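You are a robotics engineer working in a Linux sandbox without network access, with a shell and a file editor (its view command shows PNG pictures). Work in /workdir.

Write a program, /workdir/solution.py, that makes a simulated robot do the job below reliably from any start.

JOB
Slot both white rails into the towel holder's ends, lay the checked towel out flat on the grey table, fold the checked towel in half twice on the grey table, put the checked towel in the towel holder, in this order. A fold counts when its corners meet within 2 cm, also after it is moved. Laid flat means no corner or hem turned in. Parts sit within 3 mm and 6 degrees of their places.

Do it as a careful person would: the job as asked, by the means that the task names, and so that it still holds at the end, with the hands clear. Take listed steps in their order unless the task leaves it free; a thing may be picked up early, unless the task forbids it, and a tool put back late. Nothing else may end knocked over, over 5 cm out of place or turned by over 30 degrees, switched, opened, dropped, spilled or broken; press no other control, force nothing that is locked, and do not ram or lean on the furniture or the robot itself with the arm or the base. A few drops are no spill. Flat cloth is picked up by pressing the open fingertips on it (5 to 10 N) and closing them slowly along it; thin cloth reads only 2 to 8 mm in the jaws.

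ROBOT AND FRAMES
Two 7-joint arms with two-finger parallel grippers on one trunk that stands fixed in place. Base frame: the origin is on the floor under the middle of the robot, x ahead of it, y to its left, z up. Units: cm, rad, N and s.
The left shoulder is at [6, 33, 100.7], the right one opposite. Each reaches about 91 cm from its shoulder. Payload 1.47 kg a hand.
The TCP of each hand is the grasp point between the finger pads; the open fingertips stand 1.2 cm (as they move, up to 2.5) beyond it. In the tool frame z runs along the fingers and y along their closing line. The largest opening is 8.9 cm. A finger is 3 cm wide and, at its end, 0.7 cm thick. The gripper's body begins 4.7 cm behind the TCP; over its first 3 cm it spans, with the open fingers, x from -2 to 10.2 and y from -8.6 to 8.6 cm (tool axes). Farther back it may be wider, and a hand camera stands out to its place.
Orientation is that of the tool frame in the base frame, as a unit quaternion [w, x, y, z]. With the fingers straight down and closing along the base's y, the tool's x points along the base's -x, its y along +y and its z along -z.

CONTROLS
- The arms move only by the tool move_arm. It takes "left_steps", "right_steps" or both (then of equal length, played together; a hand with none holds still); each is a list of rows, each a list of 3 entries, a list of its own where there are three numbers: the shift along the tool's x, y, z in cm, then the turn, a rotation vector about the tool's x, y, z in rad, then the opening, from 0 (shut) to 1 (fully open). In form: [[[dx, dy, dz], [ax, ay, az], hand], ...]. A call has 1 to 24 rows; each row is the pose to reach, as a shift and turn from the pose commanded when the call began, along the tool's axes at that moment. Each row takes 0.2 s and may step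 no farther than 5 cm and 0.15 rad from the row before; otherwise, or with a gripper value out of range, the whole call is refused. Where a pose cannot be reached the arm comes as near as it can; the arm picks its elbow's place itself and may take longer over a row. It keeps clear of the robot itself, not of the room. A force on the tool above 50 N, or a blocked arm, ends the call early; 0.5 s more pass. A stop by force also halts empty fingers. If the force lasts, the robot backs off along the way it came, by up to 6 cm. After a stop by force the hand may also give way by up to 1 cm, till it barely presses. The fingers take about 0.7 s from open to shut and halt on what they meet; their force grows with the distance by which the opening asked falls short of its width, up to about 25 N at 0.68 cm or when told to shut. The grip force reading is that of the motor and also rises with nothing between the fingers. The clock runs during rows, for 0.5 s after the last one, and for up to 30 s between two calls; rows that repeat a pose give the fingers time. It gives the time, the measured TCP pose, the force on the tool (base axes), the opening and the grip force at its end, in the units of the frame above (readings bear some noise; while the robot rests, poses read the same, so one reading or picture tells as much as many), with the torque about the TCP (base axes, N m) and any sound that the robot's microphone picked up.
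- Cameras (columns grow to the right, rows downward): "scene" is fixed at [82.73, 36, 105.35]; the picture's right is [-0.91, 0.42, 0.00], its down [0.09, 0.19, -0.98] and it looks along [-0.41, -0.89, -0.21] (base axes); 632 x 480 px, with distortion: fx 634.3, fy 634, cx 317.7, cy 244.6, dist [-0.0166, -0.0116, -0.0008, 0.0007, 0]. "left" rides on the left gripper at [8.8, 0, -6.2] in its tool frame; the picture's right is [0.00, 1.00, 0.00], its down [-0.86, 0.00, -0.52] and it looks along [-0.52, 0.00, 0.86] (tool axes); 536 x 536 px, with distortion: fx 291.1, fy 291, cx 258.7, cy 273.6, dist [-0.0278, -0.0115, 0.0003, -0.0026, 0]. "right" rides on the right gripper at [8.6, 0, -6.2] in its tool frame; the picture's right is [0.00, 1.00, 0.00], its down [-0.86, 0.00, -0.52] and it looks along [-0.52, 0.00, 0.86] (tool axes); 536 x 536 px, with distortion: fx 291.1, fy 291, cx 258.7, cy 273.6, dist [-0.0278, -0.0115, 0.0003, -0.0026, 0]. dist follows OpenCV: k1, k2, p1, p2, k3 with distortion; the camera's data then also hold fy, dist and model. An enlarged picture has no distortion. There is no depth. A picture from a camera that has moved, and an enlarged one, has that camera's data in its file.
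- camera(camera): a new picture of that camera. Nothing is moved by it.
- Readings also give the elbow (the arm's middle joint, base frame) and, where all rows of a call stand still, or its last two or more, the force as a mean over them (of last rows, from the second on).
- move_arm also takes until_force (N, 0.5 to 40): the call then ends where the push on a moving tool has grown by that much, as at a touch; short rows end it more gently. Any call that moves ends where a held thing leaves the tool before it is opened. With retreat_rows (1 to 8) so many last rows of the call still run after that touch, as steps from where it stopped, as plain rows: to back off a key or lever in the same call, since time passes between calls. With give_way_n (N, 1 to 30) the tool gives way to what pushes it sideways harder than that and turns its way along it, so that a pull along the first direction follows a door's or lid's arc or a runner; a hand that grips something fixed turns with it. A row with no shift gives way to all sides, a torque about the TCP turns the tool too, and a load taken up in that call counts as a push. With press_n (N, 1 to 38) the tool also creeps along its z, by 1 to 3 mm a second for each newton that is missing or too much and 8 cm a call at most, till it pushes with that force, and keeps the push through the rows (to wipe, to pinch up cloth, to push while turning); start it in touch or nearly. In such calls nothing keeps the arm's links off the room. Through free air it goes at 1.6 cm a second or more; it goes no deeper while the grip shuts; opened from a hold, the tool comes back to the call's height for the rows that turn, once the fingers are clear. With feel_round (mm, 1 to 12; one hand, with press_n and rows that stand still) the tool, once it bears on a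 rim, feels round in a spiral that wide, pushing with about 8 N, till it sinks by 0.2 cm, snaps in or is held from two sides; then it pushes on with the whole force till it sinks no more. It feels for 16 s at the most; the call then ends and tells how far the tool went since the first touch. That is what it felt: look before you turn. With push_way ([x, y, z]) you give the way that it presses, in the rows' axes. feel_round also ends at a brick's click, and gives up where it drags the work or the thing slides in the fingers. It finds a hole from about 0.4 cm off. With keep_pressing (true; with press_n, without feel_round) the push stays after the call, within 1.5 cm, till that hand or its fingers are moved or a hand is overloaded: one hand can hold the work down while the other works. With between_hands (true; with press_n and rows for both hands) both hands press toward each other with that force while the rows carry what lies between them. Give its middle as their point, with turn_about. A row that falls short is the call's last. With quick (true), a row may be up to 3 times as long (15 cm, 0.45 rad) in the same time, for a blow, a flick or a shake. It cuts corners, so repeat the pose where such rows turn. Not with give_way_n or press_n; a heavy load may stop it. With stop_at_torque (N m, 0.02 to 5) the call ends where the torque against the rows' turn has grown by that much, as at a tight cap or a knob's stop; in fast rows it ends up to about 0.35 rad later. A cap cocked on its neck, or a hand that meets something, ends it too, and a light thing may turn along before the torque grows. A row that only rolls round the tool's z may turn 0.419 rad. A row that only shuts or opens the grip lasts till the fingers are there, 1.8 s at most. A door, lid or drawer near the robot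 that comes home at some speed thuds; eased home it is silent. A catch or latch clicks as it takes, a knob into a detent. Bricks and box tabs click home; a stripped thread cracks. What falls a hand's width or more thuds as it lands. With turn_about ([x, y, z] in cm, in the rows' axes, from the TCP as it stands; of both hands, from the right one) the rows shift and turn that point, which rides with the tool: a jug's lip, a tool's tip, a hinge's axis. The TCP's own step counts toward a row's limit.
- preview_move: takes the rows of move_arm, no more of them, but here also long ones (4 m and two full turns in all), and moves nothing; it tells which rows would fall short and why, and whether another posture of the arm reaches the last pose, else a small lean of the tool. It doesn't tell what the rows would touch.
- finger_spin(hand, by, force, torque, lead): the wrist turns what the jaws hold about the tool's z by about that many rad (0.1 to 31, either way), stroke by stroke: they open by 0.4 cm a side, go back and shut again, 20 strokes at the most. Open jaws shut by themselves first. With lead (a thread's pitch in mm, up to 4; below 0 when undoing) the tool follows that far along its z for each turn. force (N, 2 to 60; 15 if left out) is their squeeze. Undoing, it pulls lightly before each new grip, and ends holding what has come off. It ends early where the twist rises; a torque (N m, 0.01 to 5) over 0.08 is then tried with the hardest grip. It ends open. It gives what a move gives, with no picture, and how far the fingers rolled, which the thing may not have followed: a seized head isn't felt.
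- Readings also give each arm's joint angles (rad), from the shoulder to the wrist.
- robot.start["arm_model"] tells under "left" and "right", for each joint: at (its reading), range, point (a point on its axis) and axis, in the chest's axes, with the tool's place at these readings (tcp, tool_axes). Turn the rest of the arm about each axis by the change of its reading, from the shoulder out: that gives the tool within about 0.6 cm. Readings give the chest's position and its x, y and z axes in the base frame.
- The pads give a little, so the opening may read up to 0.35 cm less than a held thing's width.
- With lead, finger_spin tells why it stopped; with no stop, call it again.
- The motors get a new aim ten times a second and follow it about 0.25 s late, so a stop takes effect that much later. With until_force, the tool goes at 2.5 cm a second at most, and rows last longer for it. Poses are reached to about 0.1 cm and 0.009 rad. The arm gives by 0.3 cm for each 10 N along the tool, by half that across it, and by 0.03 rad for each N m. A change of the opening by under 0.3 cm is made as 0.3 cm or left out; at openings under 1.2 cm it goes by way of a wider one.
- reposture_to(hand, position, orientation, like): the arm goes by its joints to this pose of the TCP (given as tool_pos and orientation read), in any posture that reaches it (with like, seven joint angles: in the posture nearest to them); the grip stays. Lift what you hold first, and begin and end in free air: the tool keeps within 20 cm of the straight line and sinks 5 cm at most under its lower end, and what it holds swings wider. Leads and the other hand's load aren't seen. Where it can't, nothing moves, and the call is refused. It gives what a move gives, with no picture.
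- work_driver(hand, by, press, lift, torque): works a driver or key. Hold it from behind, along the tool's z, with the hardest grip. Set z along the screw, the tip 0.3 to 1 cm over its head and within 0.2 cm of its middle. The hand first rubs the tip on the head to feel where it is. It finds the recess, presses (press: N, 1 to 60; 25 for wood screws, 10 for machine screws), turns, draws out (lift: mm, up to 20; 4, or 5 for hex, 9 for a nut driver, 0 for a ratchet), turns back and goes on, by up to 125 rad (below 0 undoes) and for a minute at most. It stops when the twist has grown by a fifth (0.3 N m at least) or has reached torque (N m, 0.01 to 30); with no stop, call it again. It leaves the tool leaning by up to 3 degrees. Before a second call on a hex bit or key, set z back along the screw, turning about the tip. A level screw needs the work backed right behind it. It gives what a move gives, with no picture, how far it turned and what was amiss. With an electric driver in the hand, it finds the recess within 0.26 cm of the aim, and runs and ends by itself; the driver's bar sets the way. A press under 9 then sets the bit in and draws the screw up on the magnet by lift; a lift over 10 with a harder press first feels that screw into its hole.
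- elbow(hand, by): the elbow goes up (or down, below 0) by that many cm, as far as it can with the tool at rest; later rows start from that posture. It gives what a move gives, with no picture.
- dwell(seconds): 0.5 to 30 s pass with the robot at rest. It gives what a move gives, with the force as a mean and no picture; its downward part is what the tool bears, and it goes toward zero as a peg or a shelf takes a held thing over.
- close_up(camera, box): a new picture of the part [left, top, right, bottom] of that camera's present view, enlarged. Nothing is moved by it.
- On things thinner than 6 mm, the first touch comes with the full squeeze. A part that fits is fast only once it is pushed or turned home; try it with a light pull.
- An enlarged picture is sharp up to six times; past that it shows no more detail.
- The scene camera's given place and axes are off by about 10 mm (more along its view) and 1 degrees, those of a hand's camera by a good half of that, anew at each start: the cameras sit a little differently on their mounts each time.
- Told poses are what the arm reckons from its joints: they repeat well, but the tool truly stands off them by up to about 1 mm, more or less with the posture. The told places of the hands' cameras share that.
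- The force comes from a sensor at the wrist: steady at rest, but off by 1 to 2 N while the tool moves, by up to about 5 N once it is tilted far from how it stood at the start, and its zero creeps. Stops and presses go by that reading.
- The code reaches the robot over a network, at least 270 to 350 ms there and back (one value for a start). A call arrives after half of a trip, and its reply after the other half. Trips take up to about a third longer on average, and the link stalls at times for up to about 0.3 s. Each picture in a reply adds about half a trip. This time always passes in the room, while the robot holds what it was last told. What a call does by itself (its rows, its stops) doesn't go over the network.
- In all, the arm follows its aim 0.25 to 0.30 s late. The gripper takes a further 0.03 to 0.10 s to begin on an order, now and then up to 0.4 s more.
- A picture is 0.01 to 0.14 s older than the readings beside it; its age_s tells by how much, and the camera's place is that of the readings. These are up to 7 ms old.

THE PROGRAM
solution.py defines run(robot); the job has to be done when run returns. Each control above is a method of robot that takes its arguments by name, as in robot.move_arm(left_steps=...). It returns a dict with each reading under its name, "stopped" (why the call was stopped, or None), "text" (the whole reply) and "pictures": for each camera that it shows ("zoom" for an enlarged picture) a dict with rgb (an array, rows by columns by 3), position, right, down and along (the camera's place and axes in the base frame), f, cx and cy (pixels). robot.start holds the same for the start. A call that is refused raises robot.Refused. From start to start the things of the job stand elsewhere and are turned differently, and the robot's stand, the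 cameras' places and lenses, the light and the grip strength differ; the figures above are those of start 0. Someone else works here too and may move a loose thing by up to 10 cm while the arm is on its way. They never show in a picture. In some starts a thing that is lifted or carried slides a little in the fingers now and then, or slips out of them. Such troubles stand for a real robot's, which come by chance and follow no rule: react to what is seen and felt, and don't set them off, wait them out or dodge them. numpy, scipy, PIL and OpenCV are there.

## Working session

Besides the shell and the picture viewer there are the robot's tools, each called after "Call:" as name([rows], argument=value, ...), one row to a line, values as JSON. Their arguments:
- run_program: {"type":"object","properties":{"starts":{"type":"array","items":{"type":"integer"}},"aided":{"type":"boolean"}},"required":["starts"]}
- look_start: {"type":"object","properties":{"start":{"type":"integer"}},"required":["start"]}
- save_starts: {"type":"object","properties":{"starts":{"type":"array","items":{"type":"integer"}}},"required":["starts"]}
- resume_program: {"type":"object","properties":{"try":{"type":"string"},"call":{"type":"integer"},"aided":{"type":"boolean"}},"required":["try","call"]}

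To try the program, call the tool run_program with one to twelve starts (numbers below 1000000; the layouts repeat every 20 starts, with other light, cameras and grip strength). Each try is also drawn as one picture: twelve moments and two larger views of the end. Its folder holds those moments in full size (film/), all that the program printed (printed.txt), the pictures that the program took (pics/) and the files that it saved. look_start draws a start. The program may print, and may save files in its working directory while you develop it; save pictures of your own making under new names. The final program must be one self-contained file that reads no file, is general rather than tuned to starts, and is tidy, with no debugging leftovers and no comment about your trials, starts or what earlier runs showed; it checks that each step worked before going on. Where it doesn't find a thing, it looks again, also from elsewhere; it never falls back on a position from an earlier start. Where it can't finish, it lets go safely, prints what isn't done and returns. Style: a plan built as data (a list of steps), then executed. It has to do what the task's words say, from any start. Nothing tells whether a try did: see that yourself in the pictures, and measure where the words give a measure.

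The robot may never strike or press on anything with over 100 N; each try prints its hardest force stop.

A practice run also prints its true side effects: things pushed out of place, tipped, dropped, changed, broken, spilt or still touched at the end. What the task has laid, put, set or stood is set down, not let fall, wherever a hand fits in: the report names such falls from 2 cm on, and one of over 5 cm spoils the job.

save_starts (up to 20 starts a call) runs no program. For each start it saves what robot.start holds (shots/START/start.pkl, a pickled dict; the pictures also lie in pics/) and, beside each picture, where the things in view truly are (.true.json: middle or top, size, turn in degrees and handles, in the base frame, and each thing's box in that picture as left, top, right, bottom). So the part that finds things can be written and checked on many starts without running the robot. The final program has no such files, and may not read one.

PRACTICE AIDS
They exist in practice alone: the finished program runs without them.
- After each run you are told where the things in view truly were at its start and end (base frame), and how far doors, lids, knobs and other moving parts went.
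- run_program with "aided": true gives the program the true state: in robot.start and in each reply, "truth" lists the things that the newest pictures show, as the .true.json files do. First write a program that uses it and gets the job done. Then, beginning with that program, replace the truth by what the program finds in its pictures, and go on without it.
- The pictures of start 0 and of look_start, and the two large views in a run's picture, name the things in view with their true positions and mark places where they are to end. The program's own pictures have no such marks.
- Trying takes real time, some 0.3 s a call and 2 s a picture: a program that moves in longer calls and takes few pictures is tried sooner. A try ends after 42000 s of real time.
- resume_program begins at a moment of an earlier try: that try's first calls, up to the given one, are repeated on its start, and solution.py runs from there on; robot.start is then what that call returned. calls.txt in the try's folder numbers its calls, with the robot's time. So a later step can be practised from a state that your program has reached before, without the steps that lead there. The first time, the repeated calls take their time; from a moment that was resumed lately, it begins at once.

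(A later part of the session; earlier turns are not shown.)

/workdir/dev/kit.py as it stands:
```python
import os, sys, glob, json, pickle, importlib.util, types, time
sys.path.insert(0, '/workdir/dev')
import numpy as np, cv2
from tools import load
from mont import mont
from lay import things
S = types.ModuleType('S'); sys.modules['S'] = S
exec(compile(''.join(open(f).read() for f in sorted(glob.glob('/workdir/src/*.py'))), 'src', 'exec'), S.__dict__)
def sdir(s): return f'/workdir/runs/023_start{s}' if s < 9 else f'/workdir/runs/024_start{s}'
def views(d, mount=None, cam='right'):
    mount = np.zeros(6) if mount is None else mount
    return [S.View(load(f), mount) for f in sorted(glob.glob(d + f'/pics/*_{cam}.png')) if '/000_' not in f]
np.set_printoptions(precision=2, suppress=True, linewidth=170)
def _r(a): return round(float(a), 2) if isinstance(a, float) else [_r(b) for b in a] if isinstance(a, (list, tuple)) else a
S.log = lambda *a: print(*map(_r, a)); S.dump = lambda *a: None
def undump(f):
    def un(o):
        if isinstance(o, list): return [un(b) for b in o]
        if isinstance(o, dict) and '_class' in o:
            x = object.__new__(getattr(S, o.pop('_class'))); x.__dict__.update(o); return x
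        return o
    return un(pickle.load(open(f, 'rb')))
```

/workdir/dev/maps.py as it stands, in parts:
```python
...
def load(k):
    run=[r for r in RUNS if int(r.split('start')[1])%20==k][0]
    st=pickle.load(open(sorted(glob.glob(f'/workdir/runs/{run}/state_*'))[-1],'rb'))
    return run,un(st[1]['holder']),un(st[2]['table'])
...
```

View /workdir/tmp/m.png

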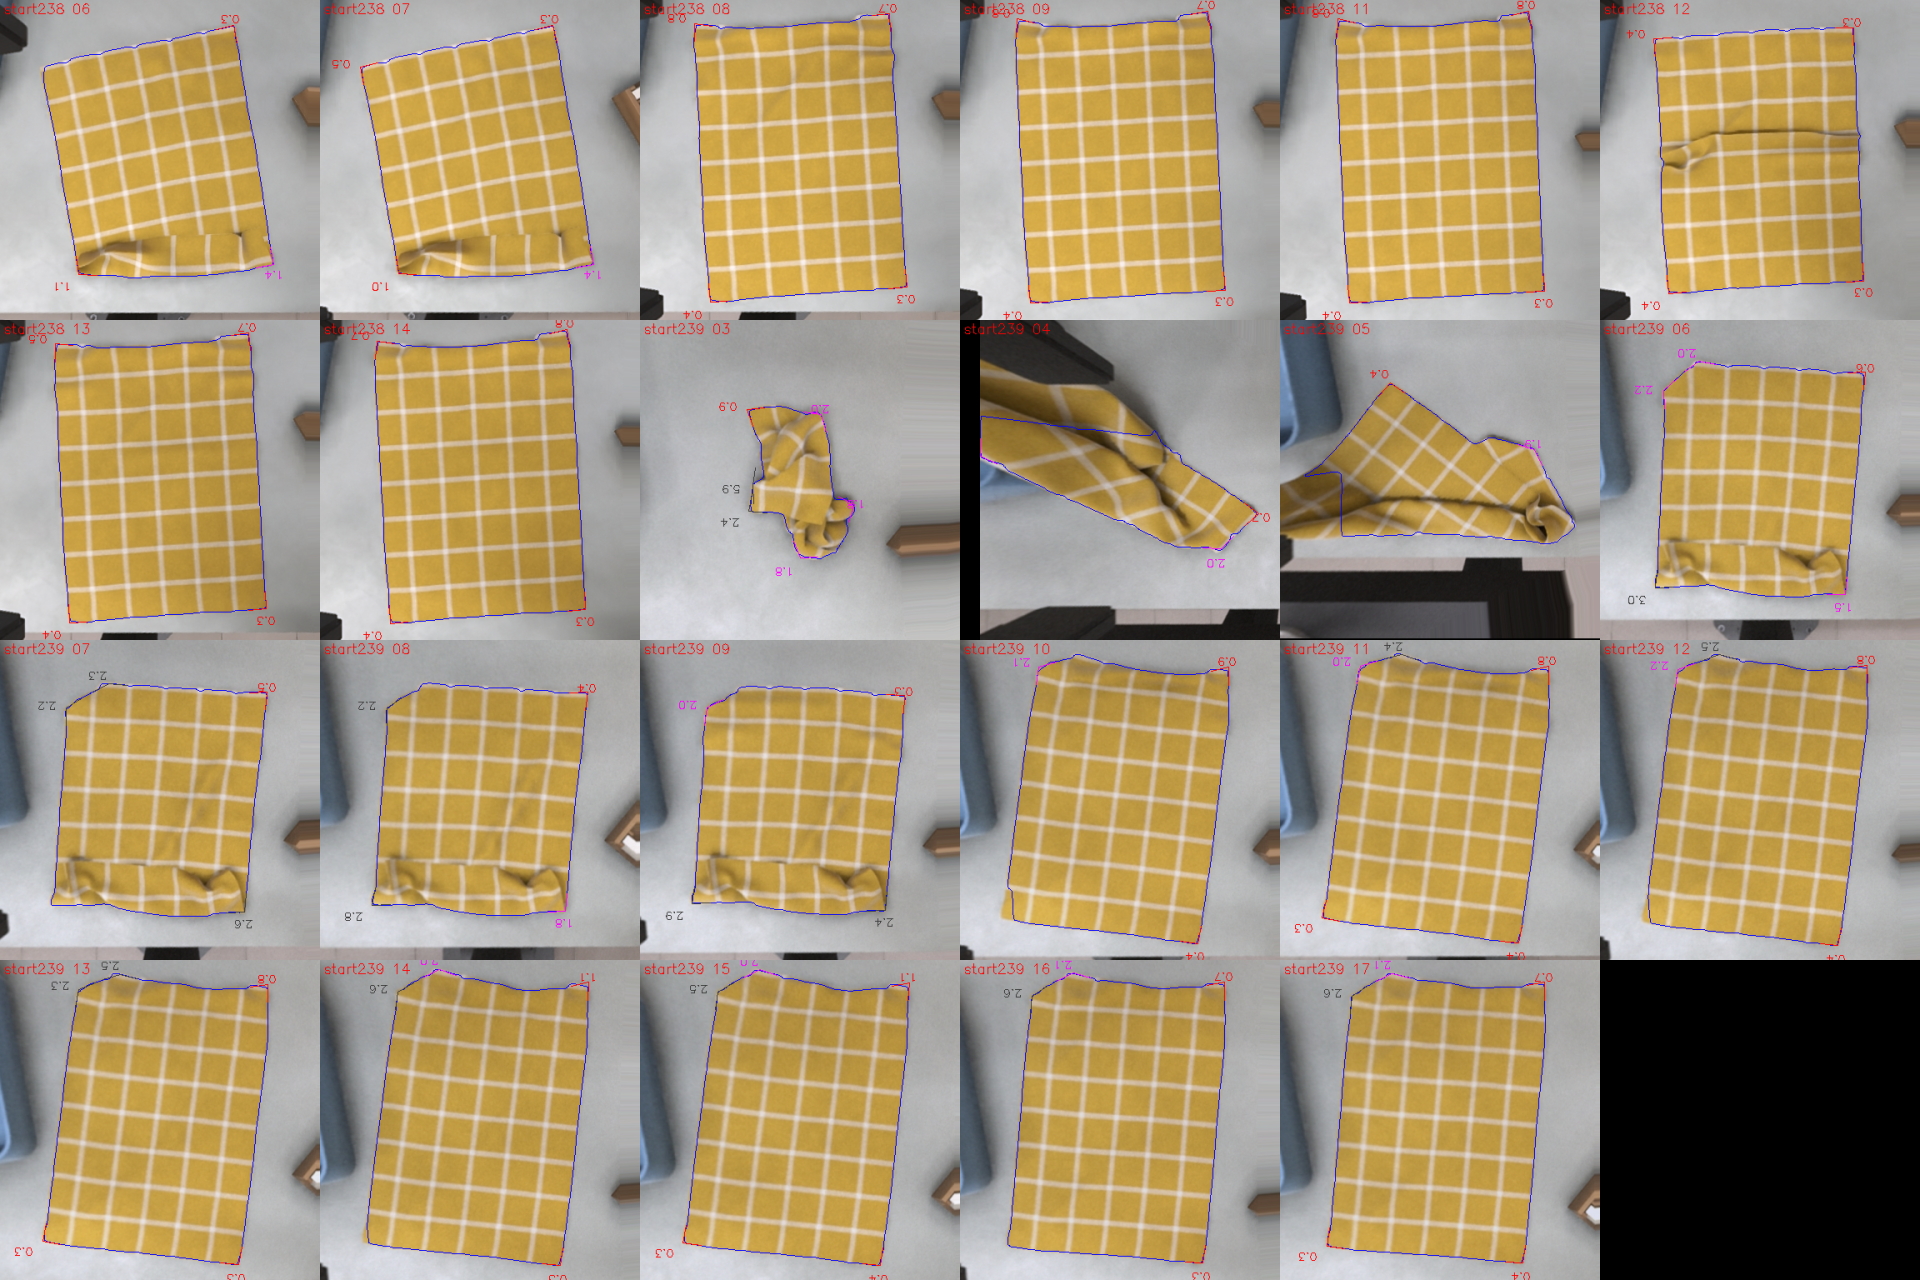

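```bash
cd /workdir; for s in 220 223 233 221; do echo == $s; grep -v "^spot" runs/078_start$s/log.txt | tail -22 | cut -c1-250;  tail -32 runs/078_start$s/calls.txt | cut -c1-200 | head -24; done 2>&1 | head -150
```

```text
== 220
   TRUTH [[23.6, -15.1, 0.1], [22.7, 17.3, 0.1], [-24.2, 15.4, -1.3], [-22.2, -17.7, -0.2]] [ 50.08 -10.53] 0.96 75.7 pairs [45.9 47.  32.4 33.2 56.7 56.9]
flat? [45.62 33.28 45.56 33.16] 0.93 [0.48, 0.24, 0.82, 0.32] [ 71.98   7.29  26.44   4.66  27.84 -28.59  73.32 -25.85]
smooth [73.37 -9.33] 0.04 27.84 8.21 [-1.15, 3.51]
dragged [['left', array([80.35,  4.97, 74.26]), array([ 0.8, -0.2,  4. ]), array([0.39, 0.01])], ['right', array([ 81.45, -23.02,  74.53]), array([-1.5, -0.1,  4.7]), array([0.39, 0.02])]]
cloth [57.36 -9.76] 1557.71 [0.3, 0.4, 0.5, 0.6]
   TRUTH [[24.2, -15.6, 0.2], [23.3, 16.8, 0.1], [-24.4, 16.0, 0.1], [-23.1, -17.3, 0.1]] [57.6  -9.62] 0.98 75.8 pairs [47.3 47.7 32.4 33.3 58.  57.6]
flat? [46.68 33.28 46.47 33.12] 0.94 [0.38, 0.31, 0.57, 0.41] [ 80.07   7.55  33.42   6.08  34.73 -27.17  81.18 -25.55]
STEP pinch its middle 838.8
crease [57.35 -9.77] 2.09 skew -3.36
pinch [['left', array([56.97,  4.86, 74.14]), 0.51, 7.0, array([ 0., -0.])], ['right', array([ 58.1 , -24.59,  74.22]), 0.39, 6.0, array([ 0.01, -0.01])]]
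   TRUTH [[22.1, -16.4, 0.2], [21.1, 17.3, 0.1], [-22.1, 16.3, 0.1], [-21.0, -17.1, 0.1]] [57.83 -9.57] 0.92 75.7 pairs [43.1 43.2 33.7 33.4 55.  54.4]
STEP fold it in half 858.5
landing [ 50.   -12.13] 20.0 0.6
  moved 863.4 [['left', array([56.77,  5.03, 99.5 ]), 0.24], ['right', array([ 57.75, -24.71,  99.61]), 0.24]]
   TRUTH [[0.3, -17.4, 3.7], [-0.3, 16.0, 3.6], [-0.2, 17.2, 4.1], [0.2, -16.0, 3.8]] [57.4  -9.25] 0.07 101.1 pairs [ 1.4  1.3 33.4 33.2 34.6 32. ]
  moved 867.8 [['left', array([ 68.43,  10.28, 100.51]), 0.24], ['right', array([ 78.62, -17.52, 100.49]), 0.24]]
   TRUTH [[6.2, -16.2, 5.2], [-4.7, 15.4, 4.9], [-7.4, 15.5, 5.3], [6.0, -14.7, 4.5]] [73.33 -3.1 ] 0.09 101.7 pairs [ 1.7  2.7 33.4 33.  34.5 31.9]
  moved 869.6 [['left', array([67.56, 10.04, 97.69]), 0.24], ['right', array([ 77.69, -17.74,  97.73]), 0.24]]
   TRUTH [[6.3, -16.2, 2.4], [-4.6, 15.4, 2.1], [-7.4, 15.6, 2.4], [5.7, -14.8, 1.8]] [72.7  -3.25] 0.09 98.9 pairs [ 1.6  2.8 33.5 33.2 34.7 32. ]
   TRUTH [[6.2, -16.3, 0.9], [-5.6, 15.4, 0.2], [-6.4, 16.0, 0.1], [5.9, -15.0, 0.8]] [59.73 -7.97] 0.51 76.6 pairs [ 1.3  1.  33.8 33.4 34.7 32.5]
STEP see that the first fold meets 879.6
TROUBLE Trouble('the towel could not be brought into view')
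332 858.9 s camera
333 860.3 s preview_move
334 863.4 s move_arm
335 863.8 s camera
336 867.8 s move_arm
337 868.2 s camera
338 869.6 s move_arm
339 870.0 s camera
340 873.7 s move_arm
341 874.1 s camera
342 875.6 s move_arm
343 877.4 s move_arm
344 879.6 s move_arm
345 882.5 s move_arm
346 884.3 s move_arm
347 884.7 s camera
348 886.0 s move_arm
349 886.3 s camera
350 887.6 s move_arm
351 888.0 s camera
352 889.3 s move_arm
353 889.7 s camera
354 891.0 s move_arm
355 891.3 s camera
== 223
   TRUTH [[21.6, -18.2, 0.2], [24.6, 14.2, 0.2], [-21.8, 18.6, 0.1], [-24.2, -14.6, 0.5]] [45.85 -7.05] 0.96 76.3 pairs [45.9 46.6 32.4 33.2 56.8 56.6]
flat? [45.93 33.39 45.09 33.13] 0.73 [0.43, 0.51, 0.14, 0.22] [ 69.87   7.72  24.11  11.68  21.99 -21.64  66.93 -25.28]
smooth [69.08 -8.84] -0.09 27.97 4.48 [-1.19, -3.52]
dragged [['right', array([ 69.31, -12.26,  74.29]), array([-0.9, -1. ,  5.2]), array([ 0.33, -0.03])]]
cloth [47.04 -7.05] 1542.13 [0.3, 0.4, 0.6, 0.7]
   TRUTH [[22.5, -17.7, 0.3], [24.6, 14.0, 0.2], [-22.4, 18.3, 0.1], [-24.6, -14.7, 0.5]] [47.32 -7.12] 0.97 75.7 pairs [47.2 47.2 31.8 33.1 57.6 57. ]
flat? [46.5  33.25 46.23 32.78] 0.87 [0.5, 0.52, 0.1, 0.4] [ 71.26   7.55  24.91  11.29  23.01 -21.91  69.12 -25.16]
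STEP pinch its middle 368.1
crease [47.07 -7.06] -3.52 skew -14.12
pinch [['left', array([48.15,  7.55, 74.08]), 0.24, 6.9, array([0.01, 0.  ])], ['right', array([ 46.41, -21.6 ,  74.15]), 0.48, 5.7, array([ 0., -0.])]]
   TRUTH [[20.5, -18.1, 0.3], [22.5, 14.8, 0.2], [-20.6, 18.3, 0.1], [-22.6, -15.0, 0.5]] [47.45 -7.1 ] 0.91 75.9 pairs [43.2 43.2 33.  33.4 54.9 54.1]
STEP fold it in half 388.0
landing [50.  -9.7] 12.0 0.6
  moved 393.1 [['left', array([47.96,  7.77, 99.54]), 0.24], ['right', array([ 45.9 , -21.83,  99.66]), 0.24]]
   TRUTH [[-0.4, -16.9, 3.8], [1.8, 16.2, 3.5], [0.3, 16.8, 3.7], [-1.8, -16.2, 3.6]] [47.08 -7.22] 0.06 101.3 pairs [ 1.6  1.6 33.2 33.1 33.7 32.6]
  moved 398.6 [['left', array([ 71.37,   9.76, 100.28]), 0.24], ['right', array([ 77.6 , -18.77, 100.49]), 0.24]]
   TRUTH [[4.4, -16.4, 5.2], [-2.7, 16.2, 4.9], [-4.7, 16.3, 4.4], [2.8, -16.0, 4.4]] [75.55 -4.47] 0.1 101.8 pairs [ 1.8  2.1 33.4 33.2 34.  32.7]
  moved 400.4 [['left', array([70.36,  9.78, 97.67]), 0.24], ['right', array([ 76.45, -19.06,  97.63]), 0.24]]
   TRUTH [[4.3, -16.4, 2.3], [-2.4, 16.2, 2.2], [-4.6, 16.2, 1.7], [2.8, -16.1, 1.5]] [74.22 -4.53] 0.09 99.0 pairs [ 1.7  2.3 33.3 33.1 33.8 32.7]
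   TRUTH [[3.5, -16.6, 0.5], [-3.5, 16.2, 0.4], [-3.5, 16.5, 0.1], [3.5, -16.2, 0.1]] [60.75 -7.43] 0.51 76.5 pairs [ 0.6  0.4 33.5 33.5 33.8 33.1]
STEP see that the first fold meets 411.0
TROUBLE Trouble('the towel could not be brought into view')
135 388.3 s camera
136 389.9 s preview_move
137 393.1 s move_arm
138 393.4 s camera
139 398.6 s move_arm
140 398.9 s camera
141 400.4 s move_arm
142 400.8 s camera
143 405.7 s move_arm
144 406.0 s camera
145 407.4 s move_arm
146 409.3 s move_arm
147 411.0 s move_arm
148 414.1 s move_arm
149 415.8 s move_arm
150 416.1 s camera
151 418.4 s move_arm
152 418.8 s camera
153 420.1 s move_arm
154 420.7 s camera
155 422.1 s move_arm
156 422.5 s camera
157 423.8 s move_arm
158 424.1 s camera
== 233
   TRUTH [[23.2, -16.5, 0.2], [23.4, 16.5, 0.1], [-23.8, 16.8, 0.1], [-22.6, -16.8, 0.1]] [ 44.95 -23.  ] 0.97 75.1 pairs [45.8 47.2 33.  33.6 57.6 56.8]
flat? [47.32 33.66 46.1  32.53] 0.46 [0.27, 0.4, 0.28, 0.46] [ 68.53  -6.32  21.21  -6.11  22.58 -39.75  68.67 -38.85]
smooth [ 68.6  -22.51] -0.0 27.98 -0.0 [-0.11, -0.15]
dragged [['left', array([70.96, -8.7 , 74.32]), array([-1. ,  0.2,  6.5]), array([ 0.29, -0.  ])], ['right', array([ 70.96, -36.54,  74.22]), array([0.5, 0.9, 4.4]), array([0.29, 0.  ])]]
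cloth [ 47.88 -22.8 ] 1581.09 [0.3, 0.3, 0.4, 0.4]
   TRUTH [[23.4, -16.9, 0.1], [23.8, 16.3, 0.1], [-23.6, 16.9, 0.1], [-23.5, -16.4, 0.1]] [ 47.65 -22.83] 1.0 74.8 pairs [47.  47.4 33.2 33.3 58.  57.5]
flat? [47.71 33.31 47.15 32.93] 0.38 [0.15, 0.3, 0.37, 0.38] [ 71.71  -6.55  24.01  -6.02  24.41 -39.32  71.56 -39.48]
STEP pinch its middle 500.6
crease [ 47.92 -22.84] 0.22 skew -11.16
pinch [['left', array([47.9 , -8.2 , 74.18]), 0.32, 7.5, array([ 0., -0.])], ['right', array([ 47.99, -37.73,  74.16]), 0.36, 6.8, array([ 0.  , -0.01])]]
   TRUTH [[21.4, -17.1, 0.2], [21.7, 16.5, 0.1], [-21.7, 17.1, 0.1], [-21.5, -16.4, 0.1]] [ 47.77 -23.08] 0.92 76.4 pairs [42.9 43.4 33.6 33.5 55.  54.3]
STEP fold it in half 521.0
landing [ 45.   -21.84] 4.0 0.6
  moved 525.8 [['left', array([ 47.76,  -7.97, 100.1 ]), 0.32], ['right', array([ 47.88, -37.67, 100.2 ]), 0.27]]
   TRUTH [[-0.4, -17.3, 4.6], [1.5, 16.2, 4.0], [0.4, 17.2, 4.0], [-1.6, -16.0, 4.1]] [ 47.58 -22.97] 0.06 101.7 pairs [ 1.8  1.5 33.6 33.3 34.5 32.3]
  moved 530.1 [['left', array([ 69.12,  -5.38, 100.8 ]), 0.32], ['right', array([ 71.25, -34.59, 100.8 ]), 0.27]]
   TRUTH [[1.3, -17.2, 5.4], [-0.3, 16.4, 5.1], [-1.0, 17.1, 4.6], [-0.0, -16.2, 4.8]] [ 71.25 -20.07] 0.1 102.2 pairs [ 1.8  1.  33.6 33.3 34.4 32.6]
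  moved 531.8 [['left', array([68.19, -5.39, 98.11]), 0.32], ['right', array([ 70.25, -34.89,  98.11]), 0.27]]
   TRUTH [[1.7, -17.2, 2.6], [-0.1, 16.4, 2.4], [-1.8, 17.0, 2.0], [0.2, -16.2, 2.1]] [ 69.7 -20.2] 0.09 99.5 pairs [ 1.9  1.8 33.6 33.3 34.4 32.6]
   TRUTH [[1.1, -17.1, 0.5], [-1.1, 16.4, 0.3], [-1.2, 17.0, 0.1], [1.2, -16.3, 0.2]] [ 55.6 -21.2] 0.5 76.7 pairs [ 0.9  0.6 33.6 33.4 34.2 32.8]
STEP see that the first fold meets 541.7
TROUBLE Trouble('the towel could not be brought into view')
195 521.3 s camera
196 522.7 s preview_move
197 525.8 s move_arm
198 526.1 s camera
199 530.1 s move_arm
200 530.4 s camera
201 531.8 s move_arm
202 532.1 s camera
203 535.9 s move_arm
204 536.1 s camera
205 537.6 s move_arm
206 540.5 s move_arm
207 541.7 s move_arm
208 545.1 s move_arm
209 546.7 s move_arm
210 547.0 s camera
211 548.3 s move_arm
212 548.5 s camera
213 549.9 s move_arm
214 550.1 s camera
215 551.4 s move_arm
216 551.8 s camera
217 553.0 s move_arm
218 553.3 s camera
== 221
   TRUTH [[8.1, -15.0, 0.3], [-7.8, 14.6, 0.2], [-8.1, 14.9, 0.1], [7.7, -14.5, 0.1]] [ 58.35 -11.3 ] 0.52 74.7 pairs [ 0.6  0.4 33.6 33.4 34.  33. ]
STEP pinch its new middle 453.3
crease [ 48.05 -17.06] -61.66 skew 0.71
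pinch [['right', array([ 39.57, -21.7 ,  74.16]), 0.45, 5.9, array([0.01, 0.  ])]]
  moved 469.9 [['right', array([ 39.55, -21.62,  78.08]), 0.45]]
pinch [['left', array([ 56.91, -12.52,  74.26]), 0.63, 7.6, array([ 0., -0.])]]
   TRUTH [[7.1, -13.4, 0.3], [-6.8, 13.0, 0.2], [-7.2, 13.4, 0.1], [6.8, -13.0, 0.1]] [ 57.58 -12.2 ] 0.44 79.7 pairs [ 0.5  0.6 29.8 29.9 30.4 29.3]
STEP fold it in half again 484.9
```

```bash
cd /workdir; cat dev/k1.py dev/k2.py dev/mock.py; cat dev/all.txt
```

```text
def run(robot):
    arms = Arms(robot); plan = make_plan(arms); fo = _ARMS[4]
    arms.go(PARKED)
    def why(*legs):
        frames = arms._frames(legs, 4.5)
        keep = np.unique(np.linspace(0, len(frames) - 1, ROWS_PER_CALL).round().astype(int))
        try: r = arms.call("preview_move", **arms._rows([frames[i] for i in keep]))
        except Trouble as t: return 'R'
        if "every row is in reach" in r: return '.'
        t = r['text']; seen.add(t[:400]) if len(seen) < 12 else 0
        return ('M' if 'other arm' in t else 'J' if 'joint' in t else 'B' if 'body' in t or 'itself' in t else 'x')
    seen = set()
    angles = range(-70, 71, 10)
    for x, y in itertools.product((46, 54), (-24, -16, -8, 4)):
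        row = ''
        for a in angles:
            L = Spot(np.array([x, y], float), math.radians(a))
            c = Spot(L.centre, L.angle - math.copysign(PI / 2, a + 15))
            row += why(fo.pair(c, 13.8, HOVER_Z + 12, 3 * PI / 2, 4.8), fo.pair(c, 9.8, HOVER_Z, 3 * PI / 2, 4.8), fo.pair(c, 9.8, TABLE_Z, 3 * PI / 2, 4.8), fo.pair(c, 9.8, TABLE_Z + 20, 3 * PI / 2, 4.8))
        log('fold2', x, y, row)
    fo.crease, fo.half, fo.flap, fo.turn = Spot(np.array([52., -10]), 0.0), 14.8, 23.2, PI / 2
    arms.go(fo.pair(fo.crease, 14.8, HOVER_Z + 12, PI / 2, 4.8))
    for x, y in itertools.product((46, 54), (-24, -16, -8, 4)):
        row = ''
        for a in angles:
            row += why(*sum(fo.fold_path(Spot(np.array([x, y], float), math.radians(a))), []))
        log('fold1', x, y, row)
    for t in seen: log(t)
def swing(arms, way, amp, rows, cycles):
    start = {hand: (arms.pos(hand), arms.axes(hand)) for hand in arms.holding}
    xs = [amp * math.sin(2 * PI * (k + 1) / rows) for k in range(rows * cycles)]
    t = arms.readings['t']
    arms.play([{hand: (pos + at_height(x * way, 0), axes, 0.0) for hand, (pos, axes) in start.items()} for x in xs], quick=True)
    log('swing', amp, rows, cycles, arms.readings['t'] - t)
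    for _ in range(2): truth('scene')
    arms.call('dwell', seconds=2.0); truth('scene')
def run(robot):
    s, plan, arms, eye, work, spreader, folder = resume(robot)
    arms.holding = {'left'}; arms.gap['left'] = 0.0
    truth('scene')
    p = np.array([48.0, -14.0])
    spreader.move(spreader.tips('left', p, TABLE_Z + 57), step=3, rest=5)
    truth('scene')
    way = left_of(outward('left', p))
    swing(arms, way, 12, 6, 3)
    swing(arms, way, 12, 5, 4)
    swing(arms, way, 14, 4, 5)
"""Kinematics-only dry run of the towel steps: python3 mock.py RUN..."""
from kit import *
from scipy.spatial.transform import Rotation as R
from dataclasses import replace
import math
S.truth=lambda *a:None; S.keep=lambda *a:None
V='-v' in sys.argv
if not V: S.log=lambda *a:None
class Robot:
    class Refused(Exception): pass
    def __init__(s):
        s.p={'left':np.array([28.,38,108]),'right':np.array([21.,-66,108])}; s.a={h:S.orientation(math.pi) for h in s.p}; s.w={h:8.89 for h in s.p}; s.t=0; s.span=50; s.notes=[]
        s.start=s.reply()
    def reply(s,stopped=None):
        r=dict(t=s.t,stopped=stopped,text='')
        for h in s.p:
            x,y,z,w=R.from_matrix(s.a[h]).as_quat(); aim=S.Aim.of(s.p[h],s.a[h])
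            roll=S.nearest_turn(aim.yaw-S.easy_yaw(h,s.p[h]),0,2*math.pi)*(1 if h=='left' else -1)
            r.update({h+'_tool_pos':s.p[h].tolist(),h+'_orientation':[w,x,y,z],h+'_gripper_width':max(s.w[h],.5),h+'_wrist_force':[0,0,0],h+'_joint angles':[0]*6+[roll]})
        return r
    def move_arm(s,quick=False,**k):
        p0={h:s.p[h].copy() for h in s.p}; a0=dict(s.a); n=max(len(k.get(h+'_steps',[])) for h in s.p); assert n<=24
        for i in range(n):
            for h in s.p:
                if h+'_steps' not in k: continue
                d,r,g=k[h+'_steps'][i]; p=p0[h]+a0[h]@d; a=a0[h]@R.from_rotvec(r).as_matrix(); m=3 if quick else 1
                assert np.linalg.norm(p-s.p[h])<=5*m and R.from_matrix(a.T@s.a[h]).magnitude()<=.15*m,('row',i,h,p-s.p[h],R.from_matrix(a.T@s.a[h]).magnitude())
                s.p[h],s.a[h],s.w[h]=p,a,g*8.89
                if S.stretch(h,p,a)>64.9: s.notes.append(f'{h} stretched {p.round()}')
                tw=abs(S.nearest_turn(S.Aim.of(p,a).yaw-S.easy_yaw(h,p),0,2*math.pi))
                if tw>2.5: s.notes.append(f'{h} twist {tw:.1f}')
            s.t+=.2
            if k.get('until_force')==4 and 'left_steps' in k and np.linalg.norm(s.p['left']-s.p['right'])>s.span: return s.reply('force')
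        s.t+=.9
        return s.reply()
    def dwell(s,seconds): s.t+=seconds; return s.reply()
    def preview_move(s,**k): return {'every row is in reach':1}
    def reposture_to(s,**k): return s.reply()
class Fake:
    def __init__(s,spot,l,w): s.spot=spot; s.c=S.rectangle(spot.centre,spot.angle,l,w); s.centre=spot.centre; s.l=l
    def quadrangle(s): return s.c,0
    def hem_toward(s,way): return s.spot.moved(s.l/2)
    def gap_to(s,p): return 0
def un(o):
    if isinstance(o,list): return [un(b) for b in o]
    if isinstance(o,dict) and '_class' in o:
        x=object.__new__(getattr(S,o['_class'])); x.__dict__.update({k:un(v) for k,v in o.items() if k!='_class'}); return x
    return o
def corner(p,a): return S.Corner(p,np.array([S.heading(a-math.pi/4),S.heading(a+math.pi/4)]),.3)
PLOTS=[]
for run in [a for a in sys.argv[1:] if a[0]!='-']:
    st=pickle.load(open(sorted(glob.glob(f'/workdir/runs/{run}/state_*'))[-1],'rb'))
    if st[2]['table'] is None: continue
    rb=Robot(); arms=S.Arms(rb); eye=S.Eye(arms); work=S.HolderWork(arms,eye); sp=S.Spreader(arms,eye); fo=S.Folder(arms,sp); so=S.Stower(arms,fo,work)
    work.holder=sp.holder=un(st[1]['holder']); sp.table=un(st[2]['table']); sp.lane=lane=next(sp.table.spots(*S.LANE))
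    print(run,'lane',lane.centre,round(math.degrees(lane.angle)),'edge',sp.table.edge)
    def do(name,f):
        t=rb.t; f()
        if rb.notes or V: print('  ',name,round(rb.t-t),sorted(set(rb.notes))[:3]); rb.notes.clear()
    do('corner',lambda:sp.pinch_corner('left',lambda:[corner(lane.at(5,8),-2.5)],''))
    sp.glance=lambda p,h:types.SimpleNamespace(tip_toward=lambda w:corner(p-[0,3],1.2),corners=lambda:[corner(p+[-2,5],3.1)])
    do('diagonal',sp.take_diagonal)
    old=sp.lay_flaps
    def lf(s): old(s); rb.span=26
    sp.lay_flaps=lf
    do('hem',sp.take_hem); do('back',sp.lay_back)
    do('drag',lambda:sp.drag(lane.moved(15),12.5,-8))
    do('relay',lambda:sp.relay(Fake(lane.moved(sp.farthest(12.5,73)-29),46.5,33.2))); do('smooth',lambda:sp.drag(S.Spot(sp.where,lane.angle).moved(22),14,max(4,-lane.locate(sp.where)[0]))); print('   lies at',np.round(lane.locate(sp.where),1),end='')
    sp.cloth=Fake(S.Spot(sp.where,lane.angle),46.5,33.2); arms.go(S.PARKED)
    do('pinch1',fo.pinch_single); do('fold1',lambda:fo.fold(S.FIRST_FOLD)); print('  L1',fo.packet.centre,round(math.degrees(fo.packet.angle))-90,end='')
    sp.cloth=Fake(fo.packet,33.2,23.2); arms.go(S.PARKED)
    do('pinch2',fo.pinch_double); do('fold2',lambda:fo.fold(S.SECOND_FOLD)); print('  L2',fo.packet.centre,round(math.degrees(fo.packet.angle))-90)
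    sp.cloth=Fake(fo.packet,23.2,16.6); arms.go(S.PARKED)
    fo.check_quarter=lambda:None; start=fo.packet; do('line',so.line_up); r=so.route; print('   route',round(math.degrees(r.home.angle)),round(r.bend,2),r.gate().centre,'cost',round(so.route_cost(r),1),'room',sp.table.room(S.packet_border(r.gate())).min()); do('scoop',so.scoop); do('tow',so.tow); PLOTS.append((run,work.holder,sp.table,lane,start,r)); arms.holding={'left'}; do('put',sp.put_down); do('park',lambda:S.park(arms))

import maps
ims=[]
for run,holder,table,lane,start,r in PLOTS:
    im=maps.base(int(run.split('start')[1])%20,table,holder)
    maps.poly(im,S.rectangle(lane.centre,lane.angle,47.5,33.3),(0,160,0)); maps.poly(im,S.packet_border(start),(255,0,255)); maps.poly(im,S.packet_border(r.gate()),(255,0,0))
    cv2.polylines(im,[maps.px([r.gate().at(-7.4)]+[s.centre for s,_,_ in r.tow()])],False,(0,0,255),1); ims.append(im)
while len(ims)%5: ims.append(ims[0]*0)
cv2.imwrite('/workdir/tmp/m.png',np.vstack([np.hstack(ims[i:i+5]) for i in range(0,len(ims),5)]))
059_start200 059_start201 059_start202 059_start203 056_start164 057_start185 059_start206 059_start207 059_start208 059_start209 057_start190 059_start211 057_start192 059_start213 059_start214 057_start195 056_start177 053_start158 057_start199
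```

```bash
cd /workdir; grep -H "^landing" runs/078_*/log.txt; for s in 220 223 233 221; do echo == $s; ls runs/078_start$s/pics | tail -4; f=$(ls runs/078_start$s/pics/*right.json | tail -1); cat $f | tr -d ' \n' | cut -c1-500; echo; cat runs/078_start$s/printed.txt | tail -5; done; python3 - <<'E'
import pickle
s=pickle.load(open('shots/0/start.pkl','rb'))
import json
print(json.dumps(s['arm_model']['right']))
E
```

```text
runs/078_start220/log.txt:landing [ 50.   -12.13] 20.0 0.6
runs/078_start221/log.txt:landing [ 49.   -16.59] 28.0 0.6
runs/078_start221/log.txt:landing [ 56.   -17.59] 0.0 1.4
runs/078_start223/log.txt:landing [50.  -9.7] 12.0 0.6
runs/078_start227/log.txt:landing [55.   -6.27] 24.0 0.6
runs/078_start227/log.txt:landing [56.   -3.27] -8.0 1.4
runs/078_start228/log.txt:landing [53.   12.58] 20.0 0.6
runs/078_start228/log.txt:landing [59.    8.58] -8.0 1.4
runs/078_start230/log.txt:landing [ 51.   -11.43] 36.0 0.6
runs/078_start230/log.txt:landing [56.   -9.43] 0.0 1.4
runs/078_start231/log.txt:landing [ 52.   -12.72] 36.0 0.6
runs/078_start231/log.txt:landing [ 55.   -13.72] 0.0 1.4
runs/078_start233/log.txt:landing [ 45.   -21.84] 4.0 0.6
runs/078_start235/log.txt:landing [ 51.   -11.63] 36.0 0.6
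runs/078_start235/log.txt:landing [56.   -4.63] -8.0 1.4
== 220
410_right.json
410_right.png
412_right.json
412_right.png
{"position":[47.88,-21.02,108.74],"right":[-0.9944,-0.1064,-0.0022],"down":[-0.0998,0.9256,0.3651],"along":[-0.0367,0.3632,-0.9309],"f":291.1,"cx":258.7,"cy":273.6,"fy":291.0,"dist":[-0.0278,-0.0115,0.0003,-0.0026,0],"model":"radial","age_s":0.02}

Could not slot the second rail: the rail is not in the jaws.
Could not slot the second rail: the rail is not in the jaws.
Could not slot the second rail: the rail does not go into its slot.
Could not see that the first fold meets: the towel could not be brought into view.
['see that the first fold meets', 'pinch its new middle', 'fold it in half again', 'look at the holder again', 'see that the second fold meets', 'slide the folded towel up to the holder', 'gather its closed edge', 'draw it into the holder', 'see that it lies folded in the holder', 'take the hands clear']
== 223
199_right.json
199_right.png
202_right.json
202_right.png
{"position":[38.15,-35.69,89.27],"right":[-0.8783,-0.1688,-0.4473],"down":[-0.391,0.792,0.4689],"along":[0.2751,0.5867,-0.7616],"f":291.1,"cx":258.7,"cy":273.6,"fy":291.0,"dist":[-0.0278,-0.0115,0.0003,-0.0026,0],"model":"radial","age_s":0.051}

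Could not see that the first fold meets: the towel could not be brought into view.
['see that the first fold meets', 'pinch its new middle', 'fold it in half again', 'look at the holder again', 'see that the second fold meets', 'slide the folded towel up to the holder', 'gather its closed edge', 'draw it into the holder', 'see that it lies folded in the holder', 'take the hands clear']
== 233
264_right.json
264_right.png
266_right.json
266_right.png
{"position":[29.03,-46.04,85.95],"right":[-0.8309,-0.0487,-0.5543],"down":[-0.3363,0.8376,0.4306],"along":[0.4433,0.5442,-0.7123],"f":291.1,"cx":258.7,"cy":273.6,"fy":291.0,"dist":[-0.0278,-0.0115,0.0003,-0.0026,0],"model":"radial","age_s":0.029}

Could not slot the first rail: the rail does not go into its slot.
Could not see that the first fold meets: the towel could not be brought into view.
['see that the first fold meets', 'pinch its new middle', 'fold it in half again', 'look at the holder again', 'see that the second fold meets', 'slide the folded towel up to the holder', 'gather its closed edge', 'draw it into the holder', 'see that it lies folded in the holder', 'take the hands clear']
== 221
241_right.json
241_right.png
243_right.json
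243_right.png
{"position":[47.42,-50.35,109.57],"right":[-0.8982,-0.4245,0.1146],"down":[-0.3654,0.8655,0.343],"along":[-0.2448,0.2662,-0.9323],"f":291.1,"cx":258.7,"cy":273.6,"fy":291.0,"dist":[-0.0278,-0.0115,0.0003,-0.0026,0],"model":"radial","age_s":0.133}

Could not see that the second fold meets: the towel could not be brought into view.
['see that the second fold meets', 'slide the folded towel up to the holder', 'gather its closed edge', 'draw it into the holder', 'see that it lies folded in the holder', 'take the hands clear']
{"at": [-1.23534, -0.24365, -0.01361, 2.23437, -0.00436, 1.15279, 1.89473], "range": [[-3.05433, 3.05433], [-2.02458, 2.05949], [-3.05433, 3.05433], [-0.05236, 3.15905], [-3.05433, 3.05433], [-1.65806, 3.10669], [-3.05433, 3.05433]], "point": [[6.0, -33.0, 0.0], [6.0, -33.0, 0.0], [3.67, -26.33, 28.43], [5.28, -31.16, 29.7], [16.21, -63.82, 22.81], [16.21, -63.82, 22.81], [18.62, -71.0, 13.1]], "axis": [[0.0, 0.0, 1.0], [0.9443, 0.3292, 0.0], [-0.0794, 0.2278, 0.9705], [0.9485, 0.3167, 0.0033], [0.2904, -0.8657, -0.4078], [0.948, 0.3183, -0.0006], [-0.0012, 0.0016, -1.0]], "slides": [false, false, false, false, false, false, false], "tcp": [18.6, -70.98, -1.88], "tool_axes": [[-1.0, 0.0, 0.0012], [0.0, 1.0, 0.0016], [-0.0012, 0.0016, -1.0]]}
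```

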